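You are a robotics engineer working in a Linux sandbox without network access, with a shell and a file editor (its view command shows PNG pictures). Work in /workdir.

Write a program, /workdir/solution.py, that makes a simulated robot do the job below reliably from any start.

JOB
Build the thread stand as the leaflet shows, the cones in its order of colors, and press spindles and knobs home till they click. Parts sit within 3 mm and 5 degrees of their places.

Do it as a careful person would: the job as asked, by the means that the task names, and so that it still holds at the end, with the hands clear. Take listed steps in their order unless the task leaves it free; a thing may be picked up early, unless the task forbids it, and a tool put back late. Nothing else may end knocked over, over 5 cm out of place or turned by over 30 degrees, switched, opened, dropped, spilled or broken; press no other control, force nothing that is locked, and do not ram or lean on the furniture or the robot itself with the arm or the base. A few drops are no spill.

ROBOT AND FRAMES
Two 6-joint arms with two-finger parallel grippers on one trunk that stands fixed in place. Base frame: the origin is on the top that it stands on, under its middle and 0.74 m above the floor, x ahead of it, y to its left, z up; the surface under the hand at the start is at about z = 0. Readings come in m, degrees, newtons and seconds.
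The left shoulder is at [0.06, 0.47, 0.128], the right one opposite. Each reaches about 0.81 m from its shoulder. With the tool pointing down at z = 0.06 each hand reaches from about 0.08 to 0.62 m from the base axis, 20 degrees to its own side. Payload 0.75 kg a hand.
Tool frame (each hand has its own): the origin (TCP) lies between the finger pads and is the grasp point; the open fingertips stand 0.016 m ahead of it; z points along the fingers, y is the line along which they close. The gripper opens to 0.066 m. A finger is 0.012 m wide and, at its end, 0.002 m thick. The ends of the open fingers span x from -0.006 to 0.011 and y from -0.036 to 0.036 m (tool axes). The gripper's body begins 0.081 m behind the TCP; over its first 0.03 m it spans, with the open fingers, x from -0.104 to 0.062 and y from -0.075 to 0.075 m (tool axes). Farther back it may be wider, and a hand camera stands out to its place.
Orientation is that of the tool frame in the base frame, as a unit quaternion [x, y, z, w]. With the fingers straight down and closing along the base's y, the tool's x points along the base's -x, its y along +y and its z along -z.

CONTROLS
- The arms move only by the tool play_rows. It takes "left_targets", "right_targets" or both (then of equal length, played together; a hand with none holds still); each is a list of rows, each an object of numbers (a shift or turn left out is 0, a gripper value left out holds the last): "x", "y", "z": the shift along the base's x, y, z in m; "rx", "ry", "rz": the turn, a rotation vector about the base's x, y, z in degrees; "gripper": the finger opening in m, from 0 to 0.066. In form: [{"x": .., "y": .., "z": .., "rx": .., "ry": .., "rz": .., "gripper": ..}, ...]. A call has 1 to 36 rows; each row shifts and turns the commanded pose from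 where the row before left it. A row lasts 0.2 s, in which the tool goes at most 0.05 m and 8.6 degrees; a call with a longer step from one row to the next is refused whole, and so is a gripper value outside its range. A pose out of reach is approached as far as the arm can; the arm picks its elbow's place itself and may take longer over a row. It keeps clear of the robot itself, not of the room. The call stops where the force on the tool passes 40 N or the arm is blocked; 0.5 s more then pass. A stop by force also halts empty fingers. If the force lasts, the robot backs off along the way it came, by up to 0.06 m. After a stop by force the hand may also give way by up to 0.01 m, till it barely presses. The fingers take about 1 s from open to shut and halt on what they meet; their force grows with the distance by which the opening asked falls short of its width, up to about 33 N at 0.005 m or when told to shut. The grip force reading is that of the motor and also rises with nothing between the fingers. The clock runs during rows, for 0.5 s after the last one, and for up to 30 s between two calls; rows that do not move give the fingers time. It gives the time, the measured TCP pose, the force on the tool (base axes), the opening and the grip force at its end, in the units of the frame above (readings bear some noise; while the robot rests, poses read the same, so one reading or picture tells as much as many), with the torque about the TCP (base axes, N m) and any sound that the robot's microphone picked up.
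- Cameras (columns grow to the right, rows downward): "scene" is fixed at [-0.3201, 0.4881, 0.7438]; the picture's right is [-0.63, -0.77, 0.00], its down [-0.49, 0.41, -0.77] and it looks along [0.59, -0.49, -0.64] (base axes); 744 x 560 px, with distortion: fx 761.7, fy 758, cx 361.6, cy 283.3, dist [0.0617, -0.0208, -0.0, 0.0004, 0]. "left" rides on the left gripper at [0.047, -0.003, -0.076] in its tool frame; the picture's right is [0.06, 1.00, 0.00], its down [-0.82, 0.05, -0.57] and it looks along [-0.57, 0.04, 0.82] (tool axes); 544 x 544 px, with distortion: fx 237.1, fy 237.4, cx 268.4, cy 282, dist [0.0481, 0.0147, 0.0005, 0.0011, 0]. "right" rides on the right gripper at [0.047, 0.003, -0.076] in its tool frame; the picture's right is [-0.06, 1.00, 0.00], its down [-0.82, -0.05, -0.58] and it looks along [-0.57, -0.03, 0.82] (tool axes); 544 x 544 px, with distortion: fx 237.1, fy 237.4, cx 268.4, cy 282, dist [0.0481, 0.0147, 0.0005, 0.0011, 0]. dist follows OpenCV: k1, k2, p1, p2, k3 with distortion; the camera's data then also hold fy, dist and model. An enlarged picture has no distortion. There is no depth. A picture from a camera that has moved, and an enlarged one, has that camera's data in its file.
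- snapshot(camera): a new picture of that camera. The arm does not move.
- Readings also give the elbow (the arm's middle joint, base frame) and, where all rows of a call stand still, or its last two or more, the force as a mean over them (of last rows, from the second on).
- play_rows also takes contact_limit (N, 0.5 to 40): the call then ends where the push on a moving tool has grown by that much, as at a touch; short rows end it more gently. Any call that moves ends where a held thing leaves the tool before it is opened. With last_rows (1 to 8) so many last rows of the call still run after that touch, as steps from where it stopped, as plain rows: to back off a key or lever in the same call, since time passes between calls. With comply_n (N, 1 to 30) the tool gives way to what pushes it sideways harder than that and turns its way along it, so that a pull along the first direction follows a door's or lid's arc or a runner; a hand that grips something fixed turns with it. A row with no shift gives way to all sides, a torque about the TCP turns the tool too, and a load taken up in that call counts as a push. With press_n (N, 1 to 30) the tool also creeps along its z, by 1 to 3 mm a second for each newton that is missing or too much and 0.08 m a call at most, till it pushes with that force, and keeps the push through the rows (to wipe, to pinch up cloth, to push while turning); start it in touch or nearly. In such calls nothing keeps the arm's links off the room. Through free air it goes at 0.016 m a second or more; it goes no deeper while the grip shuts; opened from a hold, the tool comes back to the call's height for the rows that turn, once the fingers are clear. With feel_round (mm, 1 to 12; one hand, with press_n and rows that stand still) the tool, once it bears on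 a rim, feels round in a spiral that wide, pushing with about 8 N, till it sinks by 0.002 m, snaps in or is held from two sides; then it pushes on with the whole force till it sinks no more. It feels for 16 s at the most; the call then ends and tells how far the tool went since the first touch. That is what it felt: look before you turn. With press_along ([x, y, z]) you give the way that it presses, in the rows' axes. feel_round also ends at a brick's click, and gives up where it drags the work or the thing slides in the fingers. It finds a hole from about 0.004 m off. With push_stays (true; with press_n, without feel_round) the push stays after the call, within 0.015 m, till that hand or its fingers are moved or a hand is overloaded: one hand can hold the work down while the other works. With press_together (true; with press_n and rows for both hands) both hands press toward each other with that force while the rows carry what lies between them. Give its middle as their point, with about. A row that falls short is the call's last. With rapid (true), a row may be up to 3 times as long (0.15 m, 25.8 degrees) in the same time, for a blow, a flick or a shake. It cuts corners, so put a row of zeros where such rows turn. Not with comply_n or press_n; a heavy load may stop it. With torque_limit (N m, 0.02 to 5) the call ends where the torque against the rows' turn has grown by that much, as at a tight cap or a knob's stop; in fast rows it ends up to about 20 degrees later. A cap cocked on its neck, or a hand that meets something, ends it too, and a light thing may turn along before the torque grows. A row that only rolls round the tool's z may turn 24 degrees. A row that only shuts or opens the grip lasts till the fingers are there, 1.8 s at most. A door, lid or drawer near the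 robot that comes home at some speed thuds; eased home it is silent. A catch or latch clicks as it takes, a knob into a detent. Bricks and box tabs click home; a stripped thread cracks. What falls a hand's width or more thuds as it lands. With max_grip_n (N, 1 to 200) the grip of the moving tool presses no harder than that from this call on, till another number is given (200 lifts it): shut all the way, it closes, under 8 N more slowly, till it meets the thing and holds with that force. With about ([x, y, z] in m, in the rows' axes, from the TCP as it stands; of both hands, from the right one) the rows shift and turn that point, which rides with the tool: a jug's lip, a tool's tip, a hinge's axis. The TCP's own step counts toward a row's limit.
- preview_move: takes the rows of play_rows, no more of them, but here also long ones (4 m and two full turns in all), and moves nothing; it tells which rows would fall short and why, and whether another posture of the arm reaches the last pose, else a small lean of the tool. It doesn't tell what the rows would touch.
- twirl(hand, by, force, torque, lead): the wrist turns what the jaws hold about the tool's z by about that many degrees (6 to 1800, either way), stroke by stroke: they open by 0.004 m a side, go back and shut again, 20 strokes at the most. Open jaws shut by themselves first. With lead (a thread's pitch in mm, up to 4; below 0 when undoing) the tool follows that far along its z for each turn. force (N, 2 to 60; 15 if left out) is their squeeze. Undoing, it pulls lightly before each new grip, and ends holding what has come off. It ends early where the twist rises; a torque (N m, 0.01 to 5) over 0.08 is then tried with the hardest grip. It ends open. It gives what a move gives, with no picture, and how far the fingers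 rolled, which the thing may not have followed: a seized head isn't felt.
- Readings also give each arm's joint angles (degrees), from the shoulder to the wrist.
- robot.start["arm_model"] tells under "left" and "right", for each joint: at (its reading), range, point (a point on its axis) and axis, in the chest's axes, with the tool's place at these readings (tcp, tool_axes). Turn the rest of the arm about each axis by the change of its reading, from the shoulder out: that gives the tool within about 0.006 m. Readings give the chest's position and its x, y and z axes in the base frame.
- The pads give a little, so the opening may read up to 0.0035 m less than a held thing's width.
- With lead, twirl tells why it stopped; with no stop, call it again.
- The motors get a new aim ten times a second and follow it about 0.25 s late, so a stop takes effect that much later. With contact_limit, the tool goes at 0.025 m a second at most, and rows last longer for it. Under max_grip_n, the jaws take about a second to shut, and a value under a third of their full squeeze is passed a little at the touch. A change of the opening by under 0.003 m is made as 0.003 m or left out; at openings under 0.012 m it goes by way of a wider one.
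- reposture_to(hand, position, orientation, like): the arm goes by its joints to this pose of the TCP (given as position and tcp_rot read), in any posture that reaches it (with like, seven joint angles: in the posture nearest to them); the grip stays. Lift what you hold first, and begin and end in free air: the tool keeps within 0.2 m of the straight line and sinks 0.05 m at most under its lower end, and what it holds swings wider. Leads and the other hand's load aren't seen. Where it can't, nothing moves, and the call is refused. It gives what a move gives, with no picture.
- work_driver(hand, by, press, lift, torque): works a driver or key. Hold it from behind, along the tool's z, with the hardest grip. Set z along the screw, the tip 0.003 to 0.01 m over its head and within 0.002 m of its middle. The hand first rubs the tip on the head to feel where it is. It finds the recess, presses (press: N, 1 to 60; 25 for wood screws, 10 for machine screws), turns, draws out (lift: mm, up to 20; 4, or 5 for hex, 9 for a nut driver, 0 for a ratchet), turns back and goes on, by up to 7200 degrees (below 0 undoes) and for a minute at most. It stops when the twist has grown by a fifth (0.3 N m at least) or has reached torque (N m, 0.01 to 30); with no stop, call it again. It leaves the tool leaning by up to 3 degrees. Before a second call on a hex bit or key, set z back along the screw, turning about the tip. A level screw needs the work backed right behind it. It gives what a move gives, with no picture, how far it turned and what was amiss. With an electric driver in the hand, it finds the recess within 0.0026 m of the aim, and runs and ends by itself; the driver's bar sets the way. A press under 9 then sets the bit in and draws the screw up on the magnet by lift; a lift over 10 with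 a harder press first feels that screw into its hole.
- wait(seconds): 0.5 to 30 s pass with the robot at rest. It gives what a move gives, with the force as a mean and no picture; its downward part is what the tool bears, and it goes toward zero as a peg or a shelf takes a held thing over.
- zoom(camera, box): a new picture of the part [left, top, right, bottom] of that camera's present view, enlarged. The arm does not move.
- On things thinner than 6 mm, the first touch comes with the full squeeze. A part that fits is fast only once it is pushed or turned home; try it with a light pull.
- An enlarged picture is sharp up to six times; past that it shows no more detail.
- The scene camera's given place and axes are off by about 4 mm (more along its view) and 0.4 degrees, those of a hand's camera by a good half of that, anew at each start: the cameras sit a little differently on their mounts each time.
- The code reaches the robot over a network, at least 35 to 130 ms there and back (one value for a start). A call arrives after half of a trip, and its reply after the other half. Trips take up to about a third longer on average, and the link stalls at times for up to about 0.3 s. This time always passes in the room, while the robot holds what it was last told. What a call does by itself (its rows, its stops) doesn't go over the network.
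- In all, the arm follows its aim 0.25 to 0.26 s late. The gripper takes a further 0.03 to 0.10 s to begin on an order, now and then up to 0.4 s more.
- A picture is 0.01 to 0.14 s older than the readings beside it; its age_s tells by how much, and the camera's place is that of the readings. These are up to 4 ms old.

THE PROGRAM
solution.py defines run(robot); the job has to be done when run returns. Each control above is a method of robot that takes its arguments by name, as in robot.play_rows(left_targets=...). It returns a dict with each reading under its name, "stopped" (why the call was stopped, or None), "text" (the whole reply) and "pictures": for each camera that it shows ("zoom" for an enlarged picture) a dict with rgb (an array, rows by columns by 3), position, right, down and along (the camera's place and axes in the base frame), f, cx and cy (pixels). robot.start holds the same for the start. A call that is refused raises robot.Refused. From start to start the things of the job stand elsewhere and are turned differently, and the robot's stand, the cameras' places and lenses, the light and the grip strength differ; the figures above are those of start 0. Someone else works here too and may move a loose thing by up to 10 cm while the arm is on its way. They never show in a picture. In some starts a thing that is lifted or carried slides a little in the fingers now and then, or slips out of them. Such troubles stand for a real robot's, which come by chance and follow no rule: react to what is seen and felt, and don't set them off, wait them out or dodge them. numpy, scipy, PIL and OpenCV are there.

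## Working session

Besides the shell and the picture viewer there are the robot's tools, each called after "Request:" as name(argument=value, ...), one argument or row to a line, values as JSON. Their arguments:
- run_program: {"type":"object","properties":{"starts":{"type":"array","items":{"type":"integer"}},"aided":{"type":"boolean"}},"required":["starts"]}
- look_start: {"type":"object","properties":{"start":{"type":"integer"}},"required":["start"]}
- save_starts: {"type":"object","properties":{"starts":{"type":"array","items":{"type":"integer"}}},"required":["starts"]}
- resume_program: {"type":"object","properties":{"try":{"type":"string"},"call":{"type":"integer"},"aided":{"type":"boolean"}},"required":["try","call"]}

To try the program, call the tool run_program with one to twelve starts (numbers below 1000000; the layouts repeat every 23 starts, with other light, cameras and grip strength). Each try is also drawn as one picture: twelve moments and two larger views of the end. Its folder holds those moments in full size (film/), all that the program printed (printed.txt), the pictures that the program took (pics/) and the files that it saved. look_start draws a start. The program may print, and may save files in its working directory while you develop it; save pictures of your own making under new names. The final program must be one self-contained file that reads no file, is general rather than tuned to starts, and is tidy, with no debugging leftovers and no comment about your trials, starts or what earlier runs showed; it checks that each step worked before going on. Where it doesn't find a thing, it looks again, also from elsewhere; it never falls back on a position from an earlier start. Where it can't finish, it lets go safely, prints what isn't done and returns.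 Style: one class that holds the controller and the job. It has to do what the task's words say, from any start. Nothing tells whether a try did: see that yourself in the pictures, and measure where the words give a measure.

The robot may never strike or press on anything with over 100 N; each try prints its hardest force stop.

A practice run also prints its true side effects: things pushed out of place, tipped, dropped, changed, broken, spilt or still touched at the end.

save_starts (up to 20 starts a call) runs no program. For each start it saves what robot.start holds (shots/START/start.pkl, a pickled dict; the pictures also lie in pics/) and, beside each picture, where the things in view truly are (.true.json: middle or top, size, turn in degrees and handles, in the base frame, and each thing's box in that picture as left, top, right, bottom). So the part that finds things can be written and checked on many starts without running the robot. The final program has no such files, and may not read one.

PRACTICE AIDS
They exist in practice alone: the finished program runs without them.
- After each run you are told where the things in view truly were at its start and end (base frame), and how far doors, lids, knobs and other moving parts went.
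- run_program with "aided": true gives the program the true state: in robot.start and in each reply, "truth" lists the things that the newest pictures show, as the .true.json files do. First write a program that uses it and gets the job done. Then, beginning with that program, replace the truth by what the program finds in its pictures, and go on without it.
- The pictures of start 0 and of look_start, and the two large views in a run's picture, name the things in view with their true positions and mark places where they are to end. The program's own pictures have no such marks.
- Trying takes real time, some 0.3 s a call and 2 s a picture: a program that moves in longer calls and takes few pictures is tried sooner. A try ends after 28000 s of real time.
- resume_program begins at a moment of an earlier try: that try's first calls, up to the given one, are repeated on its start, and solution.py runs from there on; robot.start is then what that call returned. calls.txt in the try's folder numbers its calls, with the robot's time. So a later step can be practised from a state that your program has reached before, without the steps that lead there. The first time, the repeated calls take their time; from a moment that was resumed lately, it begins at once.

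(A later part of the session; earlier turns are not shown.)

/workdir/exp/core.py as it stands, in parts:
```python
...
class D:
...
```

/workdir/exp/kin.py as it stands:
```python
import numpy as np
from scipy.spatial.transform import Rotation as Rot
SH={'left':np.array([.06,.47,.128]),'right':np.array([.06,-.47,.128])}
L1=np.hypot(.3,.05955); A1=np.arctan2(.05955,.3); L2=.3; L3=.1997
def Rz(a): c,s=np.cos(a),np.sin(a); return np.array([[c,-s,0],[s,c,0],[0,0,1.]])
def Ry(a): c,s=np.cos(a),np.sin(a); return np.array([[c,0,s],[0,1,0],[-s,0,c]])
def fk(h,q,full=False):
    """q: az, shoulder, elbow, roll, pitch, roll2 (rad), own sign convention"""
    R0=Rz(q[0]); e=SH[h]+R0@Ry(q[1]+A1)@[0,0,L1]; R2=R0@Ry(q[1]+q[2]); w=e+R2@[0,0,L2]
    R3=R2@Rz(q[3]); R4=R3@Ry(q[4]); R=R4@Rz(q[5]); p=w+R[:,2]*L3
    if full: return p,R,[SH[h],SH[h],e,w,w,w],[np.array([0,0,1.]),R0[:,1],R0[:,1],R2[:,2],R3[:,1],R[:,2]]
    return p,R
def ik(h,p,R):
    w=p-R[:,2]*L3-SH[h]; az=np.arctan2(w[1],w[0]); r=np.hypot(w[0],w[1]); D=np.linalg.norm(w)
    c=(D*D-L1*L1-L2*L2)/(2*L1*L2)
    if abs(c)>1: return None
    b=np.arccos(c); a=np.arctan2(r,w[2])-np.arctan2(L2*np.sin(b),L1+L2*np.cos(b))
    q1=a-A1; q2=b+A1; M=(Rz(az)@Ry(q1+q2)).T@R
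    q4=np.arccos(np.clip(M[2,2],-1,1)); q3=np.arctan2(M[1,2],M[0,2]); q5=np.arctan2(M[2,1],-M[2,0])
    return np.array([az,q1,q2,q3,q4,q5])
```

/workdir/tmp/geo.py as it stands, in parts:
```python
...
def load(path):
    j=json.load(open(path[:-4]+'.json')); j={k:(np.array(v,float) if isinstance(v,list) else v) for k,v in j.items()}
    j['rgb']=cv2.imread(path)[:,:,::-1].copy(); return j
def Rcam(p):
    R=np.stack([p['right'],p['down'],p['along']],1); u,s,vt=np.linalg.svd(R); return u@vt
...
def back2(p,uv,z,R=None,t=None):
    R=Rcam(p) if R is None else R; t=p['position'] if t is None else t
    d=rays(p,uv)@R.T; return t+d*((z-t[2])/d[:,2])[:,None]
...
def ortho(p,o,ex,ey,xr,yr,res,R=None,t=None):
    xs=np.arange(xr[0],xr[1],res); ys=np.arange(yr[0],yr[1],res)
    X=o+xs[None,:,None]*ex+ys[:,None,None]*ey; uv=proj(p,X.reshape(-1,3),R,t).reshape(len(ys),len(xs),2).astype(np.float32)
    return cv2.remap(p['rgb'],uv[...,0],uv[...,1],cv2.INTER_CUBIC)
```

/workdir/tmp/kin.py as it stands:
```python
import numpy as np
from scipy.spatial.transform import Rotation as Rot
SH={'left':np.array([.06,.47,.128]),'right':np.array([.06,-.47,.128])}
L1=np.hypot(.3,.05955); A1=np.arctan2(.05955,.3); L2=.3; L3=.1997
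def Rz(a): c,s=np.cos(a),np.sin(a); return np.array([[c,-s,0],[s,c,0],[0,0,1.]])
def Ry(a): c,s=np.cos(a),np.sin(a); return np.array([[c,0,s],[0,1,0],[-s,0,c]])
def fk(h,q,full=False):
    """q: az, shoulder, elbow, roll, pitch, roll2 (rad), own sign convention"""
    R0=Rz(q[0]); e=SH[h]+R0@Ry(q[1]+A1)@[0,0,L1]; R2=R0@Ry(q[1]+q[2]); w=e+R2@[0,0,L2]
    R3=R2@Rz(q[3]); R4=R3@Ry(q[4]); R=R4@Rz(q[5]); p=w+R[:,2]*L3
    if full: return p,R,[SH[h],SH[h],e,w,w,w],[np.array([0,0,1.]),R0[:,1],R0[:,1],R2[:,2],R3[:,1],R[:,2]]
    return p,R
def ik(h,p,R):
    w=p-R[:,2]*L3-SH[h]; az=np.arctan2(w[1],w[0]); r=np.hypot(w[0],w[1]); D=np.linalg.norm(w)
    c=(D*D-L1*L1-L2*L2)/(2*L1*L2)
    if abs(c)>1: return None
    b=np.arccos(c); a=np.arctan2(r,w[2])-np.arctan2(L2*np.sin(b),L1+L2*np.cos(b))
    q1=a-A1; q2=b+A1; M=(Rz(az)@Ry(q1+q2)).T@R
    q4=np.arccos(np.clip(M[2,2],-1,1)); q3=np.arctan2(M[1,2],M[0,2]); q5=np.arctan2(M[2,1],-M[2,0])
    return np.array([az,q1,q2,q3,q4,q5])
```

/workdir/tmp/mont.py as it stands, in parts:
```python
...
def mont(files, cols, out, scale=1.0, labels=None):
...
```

View /workdir/tmp/a.png

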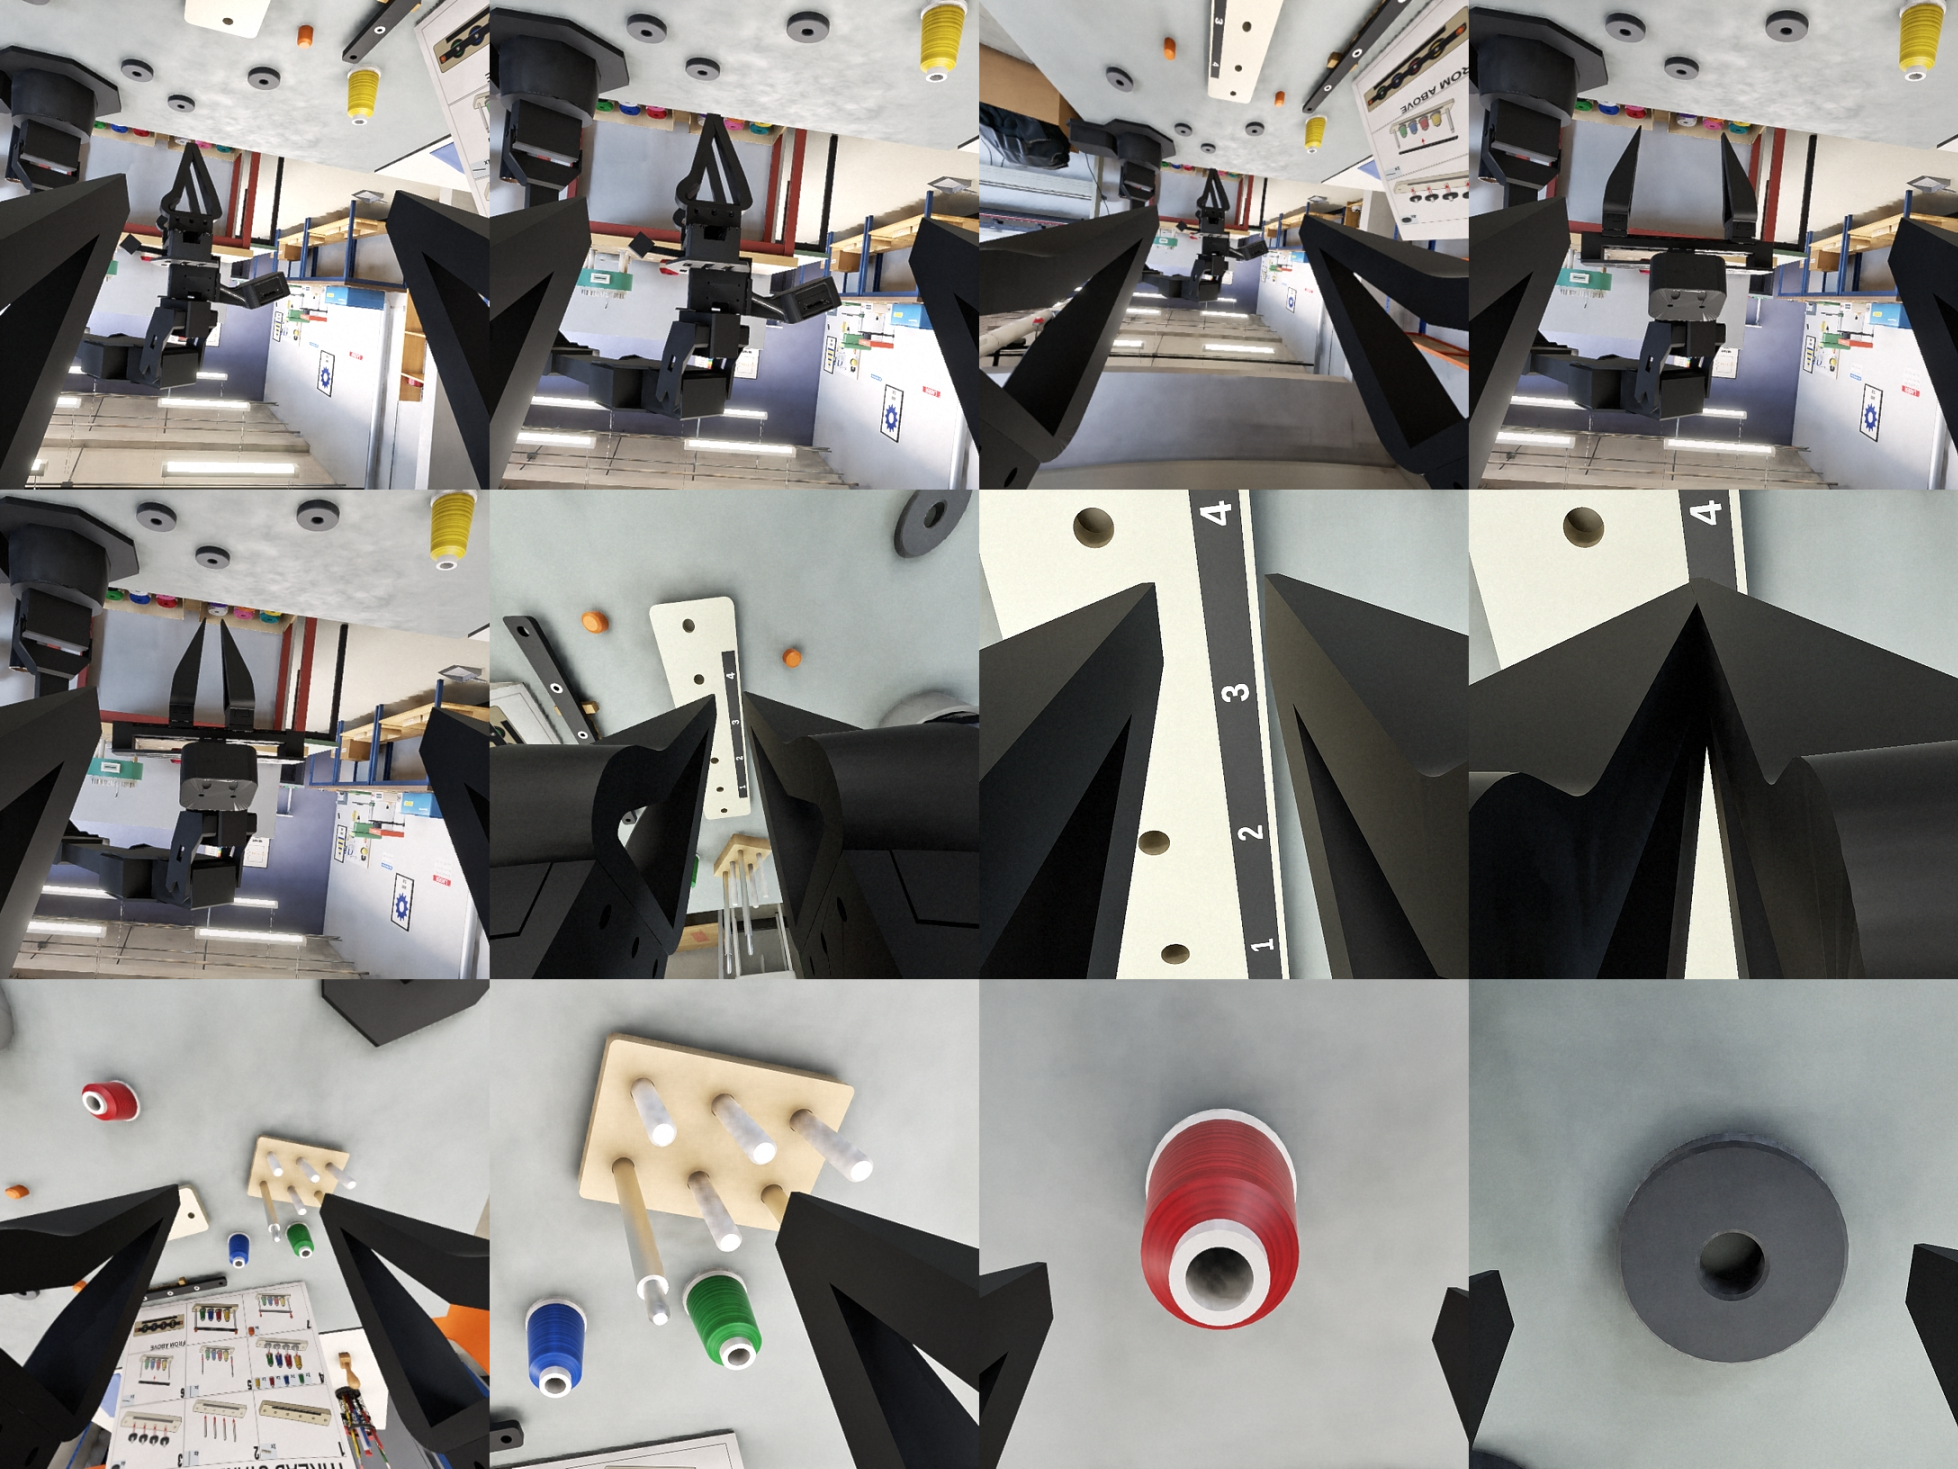

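```bash
cd /workdir; python3 - <<'E'
import sys,pickle; sys.path.insert(0,'/workdir/tmp')
from geo import *; from mont import *
log=pickle.load(open('runs/008_start2/log.pkl','rb')); pics=[e for e in log if e['tag']=='pic']
ims=[]
for e,f,ax in ((pics[1],'007',0),(pics[3],'011',1)):
    p=load(f'runs/008_start2/pics/{f}_zoom.png'); P=np.array(e['right_position']); Q=Rot.from_quat(e['right_tcp_rot']).as_matrix()
    I=ortho(p,P,Q[:,ax],Q[:,2],(-.14,.14),(-.27,.06),0.0004); I=(255*(I/255.)**0.5).astype(np.uint8)[:,:,::-1].copy()
    for x in range(-140,141,20):
        u=int((x+140)/0.4); cv2.line(I,(u,0),(u,I.shape[0]),(0,160,0),1); cv2.putText(I,str(x),(u+1,12),0,0.4,(0,0,255),1)
    for z in range(-260,61,20):
        v=int((z+270)/0.4); cv2.line(I,(0,v),(I.shape[1],v),(0,160,0),1); cv2.putText(I,str(z),(1,v-2),0,0.4,(0,0,255),1)
    ims.append(I)
mont(ims,2,'tmp/a.png')
E
```

```text
(no output)
```

View /workdir/tmp/a.png

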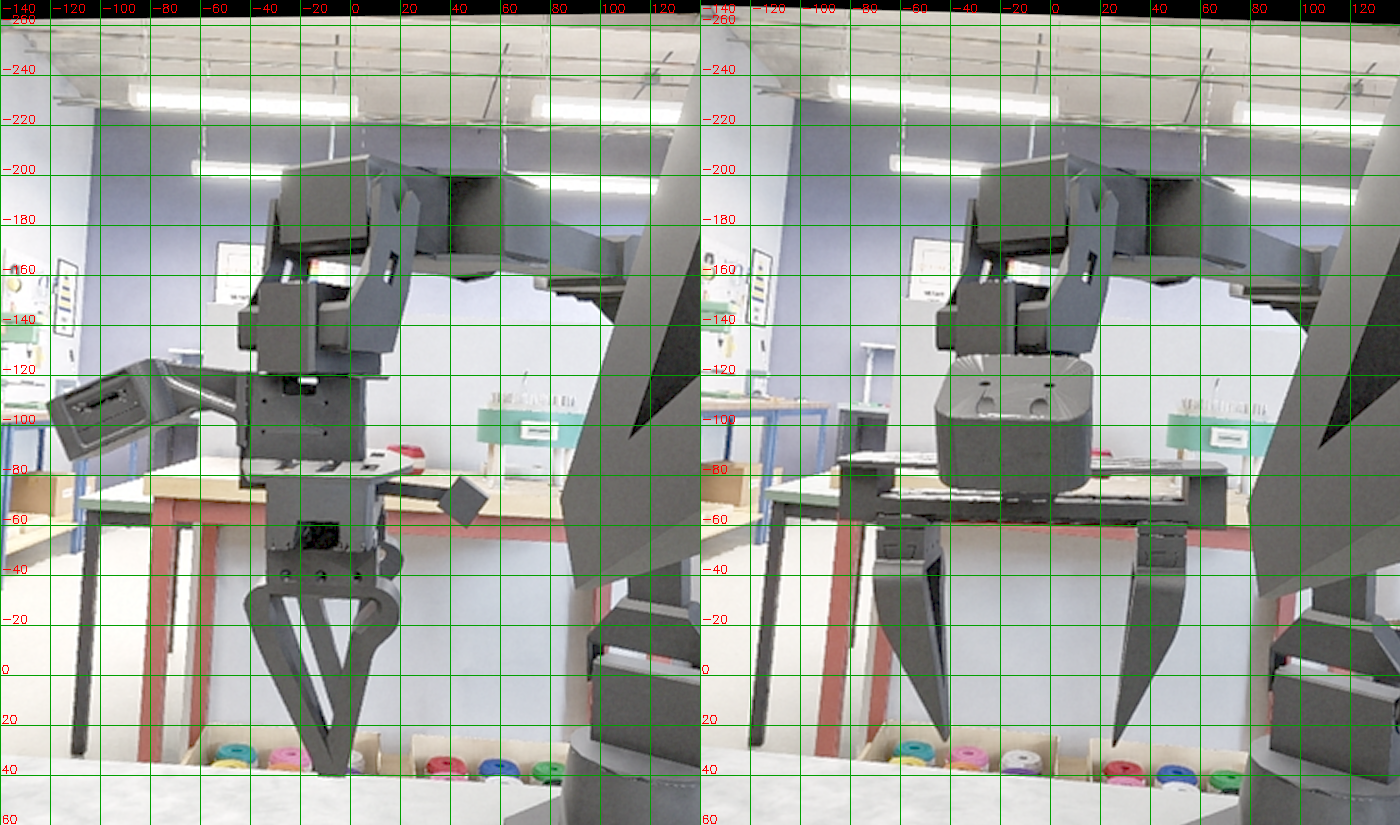

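```bash
cd /workdir
mkdir -p src; cat > src/00_head.py <<'E'
"""Builds the thread stand: spindles, felt pads, cones, guide posts, guide bar and knobs."""
from types import SimpleNamespace as Record

import cv2
import numpy as np
from scipy.optimize import least_squares
from scipy.spatial.transform import Rotation

HANDS = ("left", "right")
SIDE = {"left": 1.0, "right": -1.0}
UP = np.array([0.0, 0.0, 1.0])

# The arms: link lengths (m), joint limits and the half width of each joint's friction band (rad).
UPPER_ARM, UPPER_BEND, FOREARM, HAND = 0.30585, 0.19595, 0.3, 0.1997
JOINT_LOW = np.radians([-170, -98, 24, -170, 12, -170])
JOINT_HIGH = np.radians([170, 67, 168, 170, 121, 170])
FRICTION = np.radians([0.2, 0.55, 0.35, 0.15, 0.18, 0.25])
OPEN = 0.066

# The stand's base, in its own axes: x along the holes from "1" to "4", y away from the number strip.
BASE_TOP = 0.021
HOLE_X = np.array([-0.148, -0.093, -0.031, 0.031, 0.093, 0.148])
HOLE_RADIUS = 0.0062

E
cat > src/10_math.py <<'E'

def unit(v):
    return v / np.maximum(np.linalg.norm(v, axis=-1, keepdims=True), 1e-12)


def turn_z(a):
    c, s = np.cos(a), np.sin(a)
    return np.array([[c, -s, 0], [s, c, 0], [0, 0, 1.0]])


def turn_y(a):
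    c, s = np.cos(a), np.sin(a)
    return np.array([[c, 0, s], [0, 1.0, 0], [-s, 0, c]])


def turn(vector):
    return cv2.Rodrigues(np.asarray(vector, float))[0]


def turn_vector(R):
    return Rotation.from_matrix(R).as_rotvec()


def frame(p=(0, 0, 0), R=np.eye(3)):
    T = np.eye(4)
    T[:3, :3], T[:3, 3] = R, p
    return T


def inverse(T):
    return frame(-T[:3, :3].T @ T[:3, 3], T[:3, :3].T)


def carry(T, points):
    return np.asarray(points) @ T[:3, :3].T + T[:3, 3]


def shifted(T, by):
    return frame(T[:3, 3] + by, T[:3, :3])


def tool_axes(heading, lean=0.0):
    """Fingers down, leaning toward the heading; they close across it, the camera is behind."""
    return turn_z(heading) @ turn_y(np.pi - lean)


def arm_points(shoulder, q):
    """Elbow, wrist and tool frame of an arm with joint angles q."""
    waist = turn_z(q[0])
    elbow = shoulder + UPPER_ARM * (waist @ turn_y(q[1] + UPPER_BEND))[:, 2]
    fore = waist @ turn_y(q[1] + q[2])
    wrist = elbow + FOREARM * fore[:, 2]
    R = fore @ turn_z(q[3]) @ turn_y(q[4]) @ turn_z(q[5])
    return elbow, wrist, frame(wrist + HAND * R[:, 2], R)


def arm_angles(shoulder, T):
    """Joint angles for a tool frame, elbow up; the arm is stretched toward what is out of reach."""
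    w = T[:3, 3] - HAND * T[:3, 2] - shoulder
    bend = np.arccos(np.clip((w @ w - UPPER_ARM ** 2 - FOREARM ** 2) / (2 * UPPER_ARM * FOREARM), -1, 1))
    lift = np.arctan2(np.hypot(w[0], w[1]), w[2]) - np.arctan2(FOREARM * np.sin(bend), UPPER_ARM + FOREARM * np.cos(bend))
    waist = np.arctan2(w[1], w[0])
    M = (turn_z(waist) @ turn_y(lift + bend)).T @ T[:3, :3]
    return np.array([waist, lift - UPPER_BEND, bend + UPPER_BEND, np.arctan2(M[1, 2], M[0, 2]),
                     np.arccos(np.clip(M[2, 2], -1, 1)), np.arctan2(M[2, 1], -M[2, 0])])


def project(view, points, pose=None):
    """Pixels of points in a view; pose replaces the camera's own."""
    pose = view.pose if pose is None else pose
    c = (np.asarray(points) - pose[:3, 3]) @ pose[:3, :3]
    return view.f * c[..., :2] / np.maximum(c[..., 2:], 1e-3) + view.centre


def rays(view, pixels):
    n = (np.asarray(pixels, float) - view.centre) / view.f
    return unit(np.concatenate([n, np.ones(n.shape[:-1] + (1,))], -1) @ view.pose[:3, :3].T)


def on_level(view, pixels, z):
    """Where the lines of sight through the pixels meet the level z."""
    d, eye = rays(view, pixels), view.pose[:3, 3]
    return eye + d * (z - eye[2]) / np.minimum(d[..., 2:], -1e-3)


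def sample(image, pixels, how=cv2.INTER_LINEAR):
    pixels = np.asarray(pixels, np.float32)
    flat = pixels if pixels.ndim == 3 else pixels.reshape(1, -1, 2)
    out = cv2.remap(image, np.clip(flat, -9, 9999), None, how, borderMode=cv2.BORDER_CONSTANT)
    return out.reshape(pixels.shape[:-1] + image.shape[2:])

E
cat > exp/e4.py <<'E'
def run(robot):
    d=D(robot)
    for box in ([0,0,544,544],[10,10,534,534],[-20,-20,300,300],[100.5,100.2,300.7,300.4],[100,100,400,200],[250,250,290,290]):
        try:
            r=robot.zoom(camera='left',box=box); p=r['pictures']['zoom']; print(box,r['text'],p['f'],p['cx'],p['cy'],p['rgb'].shape,p['along'])
        except robot.Refused as e: print(box,'refused',e)
    r=robot.zoom(camera='scene',box=[0,0,744,560]); p=r['pictures']['zoom']; print(r['text'],p['f'],p['cx'],p['cy'],p['rgb'].shape)
    for h,sg in (('left',1),('right',-1)):
      for tgt in ([0.0,sg*0.15,0.1],[0.03,sg*0.09,0.05],[0.06,0,0.1],[0.1,0,0.1],[0.1,0,0.25],[0.0,0,0.25],[0.0,0,0.35],[0.1,sg*.33,0.01],[0.1,sg*.33,0.1],[0.16,sg*.4,0.05],[0.2,sg*.47,0.05]):
        p0,R0=d.pose(h)
        print(h,tgt,robot.preview_move(**{h+'_targets':[dict(zip('xyz',map(float,np.array([tgt[0],tgt[1],0.25])-p0))),{'z':tgt[2]-0.25}]})['text'])
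E
cat exp/core.py exp/kin.py exp/e4.py > solution.py
```

```text
(no output)
```

Request:
run_program(
  starts=[1],
)

```text
start 1: the program ran to its end; ended at 1 s after 29 calls; force stops 0; side effects: none; picture: runs/009_start1/film.png
truly, at the start (base frame, m): thread stand base middle [0.262, -0.024, 0.011], turned -87.0 degrees; felt pad middle [0.4, -0.06, 0.005], turned 110.0 degrees; embroidery cone middle [0.328, -0.312, 0.035], turned 16.0 degrees; felt pad middle [0.159, -0.339, 0.005], turned 75.0 degrees; embroidery cone middle [0.309, 0.249, 0.035], turned -86.0 degrees; felt pad middle [0.445, -0.171, 0.005], turned -73.0 degrees; embroidery cone middle [0.141, -0.249, 0.035], turned -74.0 degrees; felt pad middle [0.425, -0.431, 0.005], turned 124.0 degrees; embroidery cone middle [0.122, 0.136, 0.035], turned -126.0 degrees; thread guide bar middle [0.473, 0.059, 0.017], turned -86.0 degrees; guide post middle [0.227, 0.373, 0.091], turned -85.0 degrees; guide post middle [0.235, 0.284, 0.091], turned -85.0 degrees; spindle middle [0.183, 0.369, 0.053], turned -85.0 degrees; spindle middle [0.187, 0.324, 0.053], turned -85.0 degrees; spindle middle [0.191, 0.28, 0.053], turned -85.0 degrees; spindle middle [0.231, 0.328, 0.053], turned -85.0 degrees
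truly, at the end (base frame, m): thread stand base middle [0.262, -0.024, 0.011], turned -87.0 degrees; felt pad middle [0.4, -0.06, 0.005], turned 110.0 degrees; embroidery cone middle [0.328, -0.312, 0.035], turned 16.0 degrees; felt pad middle [0.159, -0.339, 0.005], turned 75.0 degrees; embroidery cone middle [0.309, 0.249, 0.035], turned -86.0 degrees; felt pad middle [0.445, -0.171, 0.005], turned -73.0 degrees; embroidery cone middle [0.141, -0.249, 0.035], turned -74.0 degrees; felt pad middle [0.425, -0.431, 0.005], turned 124.0 degrees; embroidery cone middle [0.122, 0.136, 0.035], turned -126.0 degrees; thread guide bar middle [0.473, 0.059, 0.017], turned -86.0 degrees; guide post middle [0.227, 0.373, 0.091], turned -85.0 degrees; guide post middle [0.235, 0.284, 0.091], turned -85.0 degrees; spindle middle [0.183, 0.369, 0.053], turned -85.0 degrees; spindle middle [0.187, 0.324, 0.053], turned -85.0 degrees; spindle middle [0.191, 0.28, 0.053], turned -85.0 degrees; spindle middle [0.231, 0.328, 0.053], turned -85.0 degrees
 250.4 434.9 (544, 544, 3) [ 0.56    0.044  -0.8273]
1.02 times; it has an f, cx and cy of its own 620.4 362.1 285.4 (564, 744, 3)
left [0.0, 0.15, 0.1] every row is in reach
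left [0.03, 0.09, 0.05] every row is in reach
left [0.06, 0, 0.1] every row is in reach
left [0.1, 0, 0.1] every row is in reach
left [0.1, 0, 0.25] every row is in reach
left [0.0, 0, 0.25] left hand would fall short: row 1, 2 (row 1: the arm would meet the robot's body; short by 0.005 m and 0.0 degrees; no clear posture reaches the last pose from here; it does with the tool turned by [-15.0, 0.0, 0.0] degrees about the base axes)
left [0.0, 0, 0.35] left hand would fall short: row 1, 2 (row 1: the arm would meet the robot's body; short by 0.005 m and 0.0 degrees; no clear posture reaches the last pose from here; it does with the tool turned by [-30.0, 0.0, 0.0] degrees about the base axes)
left [0.1, 0.33, 0.01] left hand would fall short: row 2 (row 2: the arm would meet the robot's body; short by 0.071 m and 0.0 degrees; no clear posture reaches the last pose from here; it does with the tool turned by [21.0, 21.0, 0.0] degrees about the base axes)
left [0.1, 0.33, 0.1] every row is in reach
left [0.16, 0.4, 0.05] left hand would fall short: row 2 (row 2: the arm would meet the robot's body; short by 0.048 m and 0.0 degrees; no clear posture reaches the last pose from here)
left [0.2, 0.47, 0.05] every row is in reach
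right [0.0, -0.15, 0.1] every row is in reach
right [0.03, -0.09, 0.05] every row is in reach
right [0.06, 0, 0.1] every row is in reach
right [0.1, 0, 0.1] every row is in reach
right [0.1, 0, 0.25] every row is in reach
right [0.0, 0, 0.25] every row is in reach
right [0.0, 0, 0.35] right hand would fall short: row 2 (row 2: joint 5 at its end (1 is at the shoulder); short by 0.055 m and 0.0 degrees; no clear posture reaches the last pose from here; it does with the tool turned by [30.0, 0.0, 0.0] degrees about the base axes)
right [0.1, -0.33, 0.01] right hand would fall short: row 2 (row 2: the arm would meet the robot's body; short by 0.065 m and 0.0 degrees; no clear posture reaches the last pose from here; it does with the tool turned by [-30.0, 0.0, 0.0] degrees about the base axes)
right [0.1, -0.33, 0.1] every row is in reach
right [0.16, -0.4, 0.05] right hand would fall short: row 2 (row 2: the arm would meet the robot's body; short by 0.047 m and 0.0 degrees; no clear posture reaches the last pose from here)
right [0.2, -0.47, 0.05] every row is in reach
```

```bash
cd /workdir; cat runs/009_start1/printed.txt | cut -c1-260
```

```text
[0, 0, 544, 544] 1.07 times; it has an f, cx and cy of its own 254.7 269.7 280.8 (544, 544, 3) [ 0.5608  0.0434 -0.8268]
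[10, 10, 534, 534] 1.11 times; it has an f, cx and cy of its own 263.0 269.4 281.2 (544, 544, 3) [ 0.5608  0.0434 -0.8268]
[-20, -20, 300, 300] refused -20 is not a number from 0 to 544
[100.5, 100.2, 300.7, 300.4] 2.77 times; it has an f, cx and cy of its own 657.6 454.5 490.6 (544, 544, 3) [ 0.5606  0.0435 -0.8269]
[100, 100, 400, 200] 1.86 times; it has an f, cx and cy of its own 441.8 304.4 487.5 (544, 544, 3) [ 0.5602  0.0438 -0.8271]
[250, 250, 290, 290] 13.62 times; it has an f, cx and cy of its own 3228.6 250.4 434.9 (544, 544, 3) [ 0.56    0.044  -0.8273]
1.02 times; it has an f, cx and cy of its own 620.4 362.1 285.4 (564, 744, 3)
left [0.0, 0.15, 0.1] every row is in reach
left [0.03, 0.09, 0.05] every row is in reach
left [0.06, 0, 0.1] every row is in reach
left [0.1, 0, 0.1] every row is in reach
left [0.1, 0, 0.25] every row is in reach
left [0.0, 0, 0.25] left hand would fall short: row 1, 2 (row 1: the arm would meet the robot's body; short by 0.005 m and 0.0 degrees; no clear posture reaches the last pose from here; it does with the tool turned by [-15.0, 0.0, 0.0] degrees about the base a
left [0.0, 0, 0.35] left hand would fall short: row 1, 2 (row 1: the arm would meet the robot's body; short by 0.005 m and 0.0 degrees; no clear posture reaches the last pose from here; it does with the tool turned by [-30.0, 0.0, 0.0] degrees about the base a
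left [0.1, 0.33, 0.01] left hand would fall short: row 2 (row 2: the arm would meet the robot's body; short by 0.071 m and 0.0 degrees; no clear posture reaches the last pose from here; it does with the tool turned by [21.0, 21.0, 0.0] degrees about the base a
left [0.1, 0.33, 0.1] every row is in reach
left [0.16, 0.4, 0.05] left hand would fall short: row 2 (row 2: the arm would meet the robot's body; short by 0.048 m and 0.0 degrees; no clear posture reaches the last pose from here)
left [0.2, 0.47, 0.05] every row is in reach
right [0.0, -0.15, 0.1] every row is in reach
right [0.03, -0.09, 0.05] every row is in reach
right [0.06, 0, 0.1] every row is in reach
right [0.1, 0, 0.1] every row is in reach
right [0.1, 0, 0.25] every row is in reach
right [0.0, 0, 0.25] every row is in reach
right [0.0, 0, 0.35] right hand would fall short: row 2 (row 2: joint 5 at its end (1 is at the shoulder); short by 0.055 m and 0.0 degrees; no clear posture reaches the last pose from here; it does with the tool turned by [30.0, 0.0, 0.0] degrees about the ba
right [0.1, -0.33, 0.01] right hand would fall short: row 2 (row 2: the arm would meet the robot's body; short by 0.065 m and 0.0 degrees; no clear posture reaches the last pose from here; it does with the tool turned by [-30.0, 0.0, 0.0] degrees about the bas
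right [0.1, -0.33, 0.1] every row is in reach
right [0.16, -0.4, 0.05] right hand would fall short: row 2 (row 2: the arm would meet the robot's body; short by 0.047 m and 0.0 degrees; no clear posture reaches the last pose from here)
right [0.2, -0.47, 0.05] every row is in reach
```

```bash
cd /workdir; cat >> src/00_head.py <<'E'
# The loose parts as (height, radius) outlines along their axes, from the foot up (m).
OUTLINE = {
    "spindle": ((0.0, 0.006), (0.096, 0.006)),
    "post": ((0.0, 0.006), (0.171, 0.006)),
    "pad": ((0.0, 0.024), (0.010, 0.024)),
    "cone": ((0.0, 0.022), (0.070, 0.012)),
    "knob": ((0.0, 0.009), (0.020, 0.009)),
}

E
cat > src/20_shapes.py <<'E'

def balls_between(a, b, r_a, r_b=None):
    """A row of balls (x, y, z, radius) that fills a rod or a cone."""
    a, b, r_b = np.asarray(a, float), np.asarray(b, float), r_a if r_b is None else r_b
    n = int(np.ceil(np.linalg.norm(b - a) / (0.9 * min(r_a, r_b)))) + 1
    return np.linspace(np.r_[a, r_a], np.r_[b, r_b], n)


def balls_in_slab(x, y, z, r):
    xs, ys = (np.linspace(lo + r, hi - r, int(np.ceil((hi - lo) / (1.3 * r)))) for lo, hi in (x, y))
    return np.array([[a, b, z, r] for a in xs for b in ys])


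def balls_in_ring(radius, z, r, n):
    a = np.arange(n) * 2 * np.pi / n
    return np.c_[radius * np.cos(a), radius * np.sin(a), np.full(n, z), np.full(n, r)]


def carry_balls(T, balls):
    return np.c_[carry(T, balls[:, :3]), balls[:, 3]]


BALLS = {
    "spindle": balls_between((0, 0, 0.005), (0, 0, 0.091), 0.0063),
    "post": balls_between((0, 0, 0.005), (0, 0, 0.166), 0.0063),
    "pad": np.r_[balls_in_ring(0.019, 0.005, 0.0055, 20), balls_in_ring(0.012, 0.005, 0.005, 8)],
    "cone": np.r_[balls_between((0, 0, 0.019), (0, 0, 0.050), 0.020, 0.016), [[0, 0, 0.061, 0.0105]],
                  balls_in_ring(0.017, 0.005, 0.005, 14)],
    "knob": np.array([[0, 0, 0.009, 0.0095], [0, 0, 0.012, 0.0095]]),
    "bar": balls_in_slab((-0.16, 0.16), (-0.011, 0.011), 0.0045, 0.0055),
    "base": balls_in_slab((-0.168, 0.168), (-0.048, 0.036), -0.010, 0.0105),
    "rack": balls_in_slab((-0.068, 0.068), (-0.045, 0.045), 0.013, 0.013),
}


def hand_boxes(opening):
    """The gripper as boxes (middle, half size) in the tool frame."""
    w = 500 * opening
    finger = np.array([[-5, 9, w, w + 4, 11, 16], [-7, 10, w, w + 7, 5, 11], [-9, 12, w, w + 11, -1, 5],
                       [-13, 15, w + 1, w + 16, -10, -1], [-19, 20, w + 2, w + 23, -22, -10],
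                       [-28, 28, w + 3, w + 29, -50, -22], [-21, 21, w + 5, w + 29, -78, -50]], float)
    body = np.array([[-28, 28, -77, 77, -102, -78], [20, 63, -12, 12, -90, -68],
                     [-113, -28, -26, 26, -138, -96], [-36, 36, -36, 36, -225, -100]], float)
    spans = np.r_[finger, finger[:, [0, 1, 3, 2, 4, 5]] * [1, 1, -1, -1, 1, 1], body].reshape(-1, 3, 2) / 1000
    return spans.mean(2), (spans[:, :, 1] - spans[:, :, 0]) / 2


def gap_to_boxes(boxes, T, balls):
    middle, half = boxes
    local = (balls[:, :3] - T[:3, 3]) @ T[:3, :3]
    near = np.linalg.norm(local - (-0.01, 0, -0.09), axis=1) - balls[:, 3] < 0.19
    if not near.any():
        return 0.05
    out = np.abs(local[near, None] - middle) - half
    gaps = np.linalg.norm(np.maximum(out, 0), axis=2) + np.minimum(out.max(2), 0)
    return float((gaps.min(1) - balls[near, 3]).min())


def gap_to_link(a, b, radius, balls):
    s = np.clip((balls[:, :3] - a) @ (b - a) / ((b - a) @ (b - a)), 0, 1)
    return float((np.linalg.norm(balls[:, :3] - a - s[:, None] * (b - a), axis=1) - balls[:, 3]).min() - radius)


def gap_to_balls(these, balls):
    middle = these[:, :3].mean(0)
    span = (np.linalg.norm(these[:, :3] - middle, axis=1) + these[:, 3]).max()
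    near = balls[np.linalg.norm(balls[:, :3] - middle, axis=1) - balls[:, 3] < span + 0.05]
    if not len(near):
        return 0.05
    return float((np.linalg.norm(these[:, None, :3] - near[:, :3], axis=2) - near[:, 3] - these[:, 3:]).min())

E
python3 - <<'E'
import sys; sys.path.insert(0,'/workdir/tmp')
from geo import *
np.set_printoptions(precision=3,suppress=True)
def tri(obs):
    A=np.zeros((3,3)); b=np.zeros(3)
    for st,uv in obs:
        p=load(f'/workdir/shots/{st}/pics/000_scene.png'); d=(rays(p,np.array(uv)/0.9)@Rcam(p).T)[0]; d/=np.linalg.norm(d); M=np.eye(3)-np.outer(d,d); A+=M; b+=M@p['position']
    return np.linalg.solve(A,b)
print('pole bend',tri([(6,(208,190)),(7,(1162-670,140)),(9,(145,690-504)),(17,(1535-1339,715-504))]))
print('head',tri([(6,(228,135)),(7,(1145-670,70)),(9,(155,635-504)),(17,(1548-1339,660-504))]))
print('pole foot',tri([(6,(290,312)),(7,(1072-670,290)),(9,(243,797-504)),(0,(458,365))]))
# leaflet corners in start 1 / 13 / 2
for st,pts in ((2,[(1490-1339,228),(1688-1339,140)]),(13,[(1170-670,323)]),(1,[(1011-670,191),(1135-670,276)]),(14,[(1733-1339,190),(1833-1339,330)]),(9,[(433,778-504)]),(0,[(97,288),(316,199)])):
    p=load(f'/workdir/shots/{st}/pics/000_scene.png'); print(st,back2(p,np.array(pts)/0.9,0.002).tolist())
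E
```

```text
pole bend [-0.154  0.006  0.563]
head [-0.106  0.001  0.677]
pole foot [0.002 0.002 0.095]
2 [[0.5308374911984131, 0.28226680824526185, 0.0020000000000000018], [0.5070748774181597, -0.11371297525287449, 0.0020000000000000018]]
13 [[0.5282535836083743, -0.21778552092229098, 0.0020000000000000018]]
1 [[0.5207462304525803, 0.2787112905048241, 0.0020000000000000018], [0.5470128842323676, -0.13261100505760892, 0.0020000000000000018]]
14 [[0.49146288562397333, 0.23414927963444965, 0.002000000000000113], [0.48394603607169706, -0.20004096214201617, 0.002000000000000113]]
9 [[0.47307806226444016, -0.18146832485101028, 0.0020000000000000018]]
0 [[0.5370547609757763, 0.2544849841160578, 0.0020000000000000018], [0.5093455232421138, -0.17013621115215116, 0.0020000000000000018]]
```

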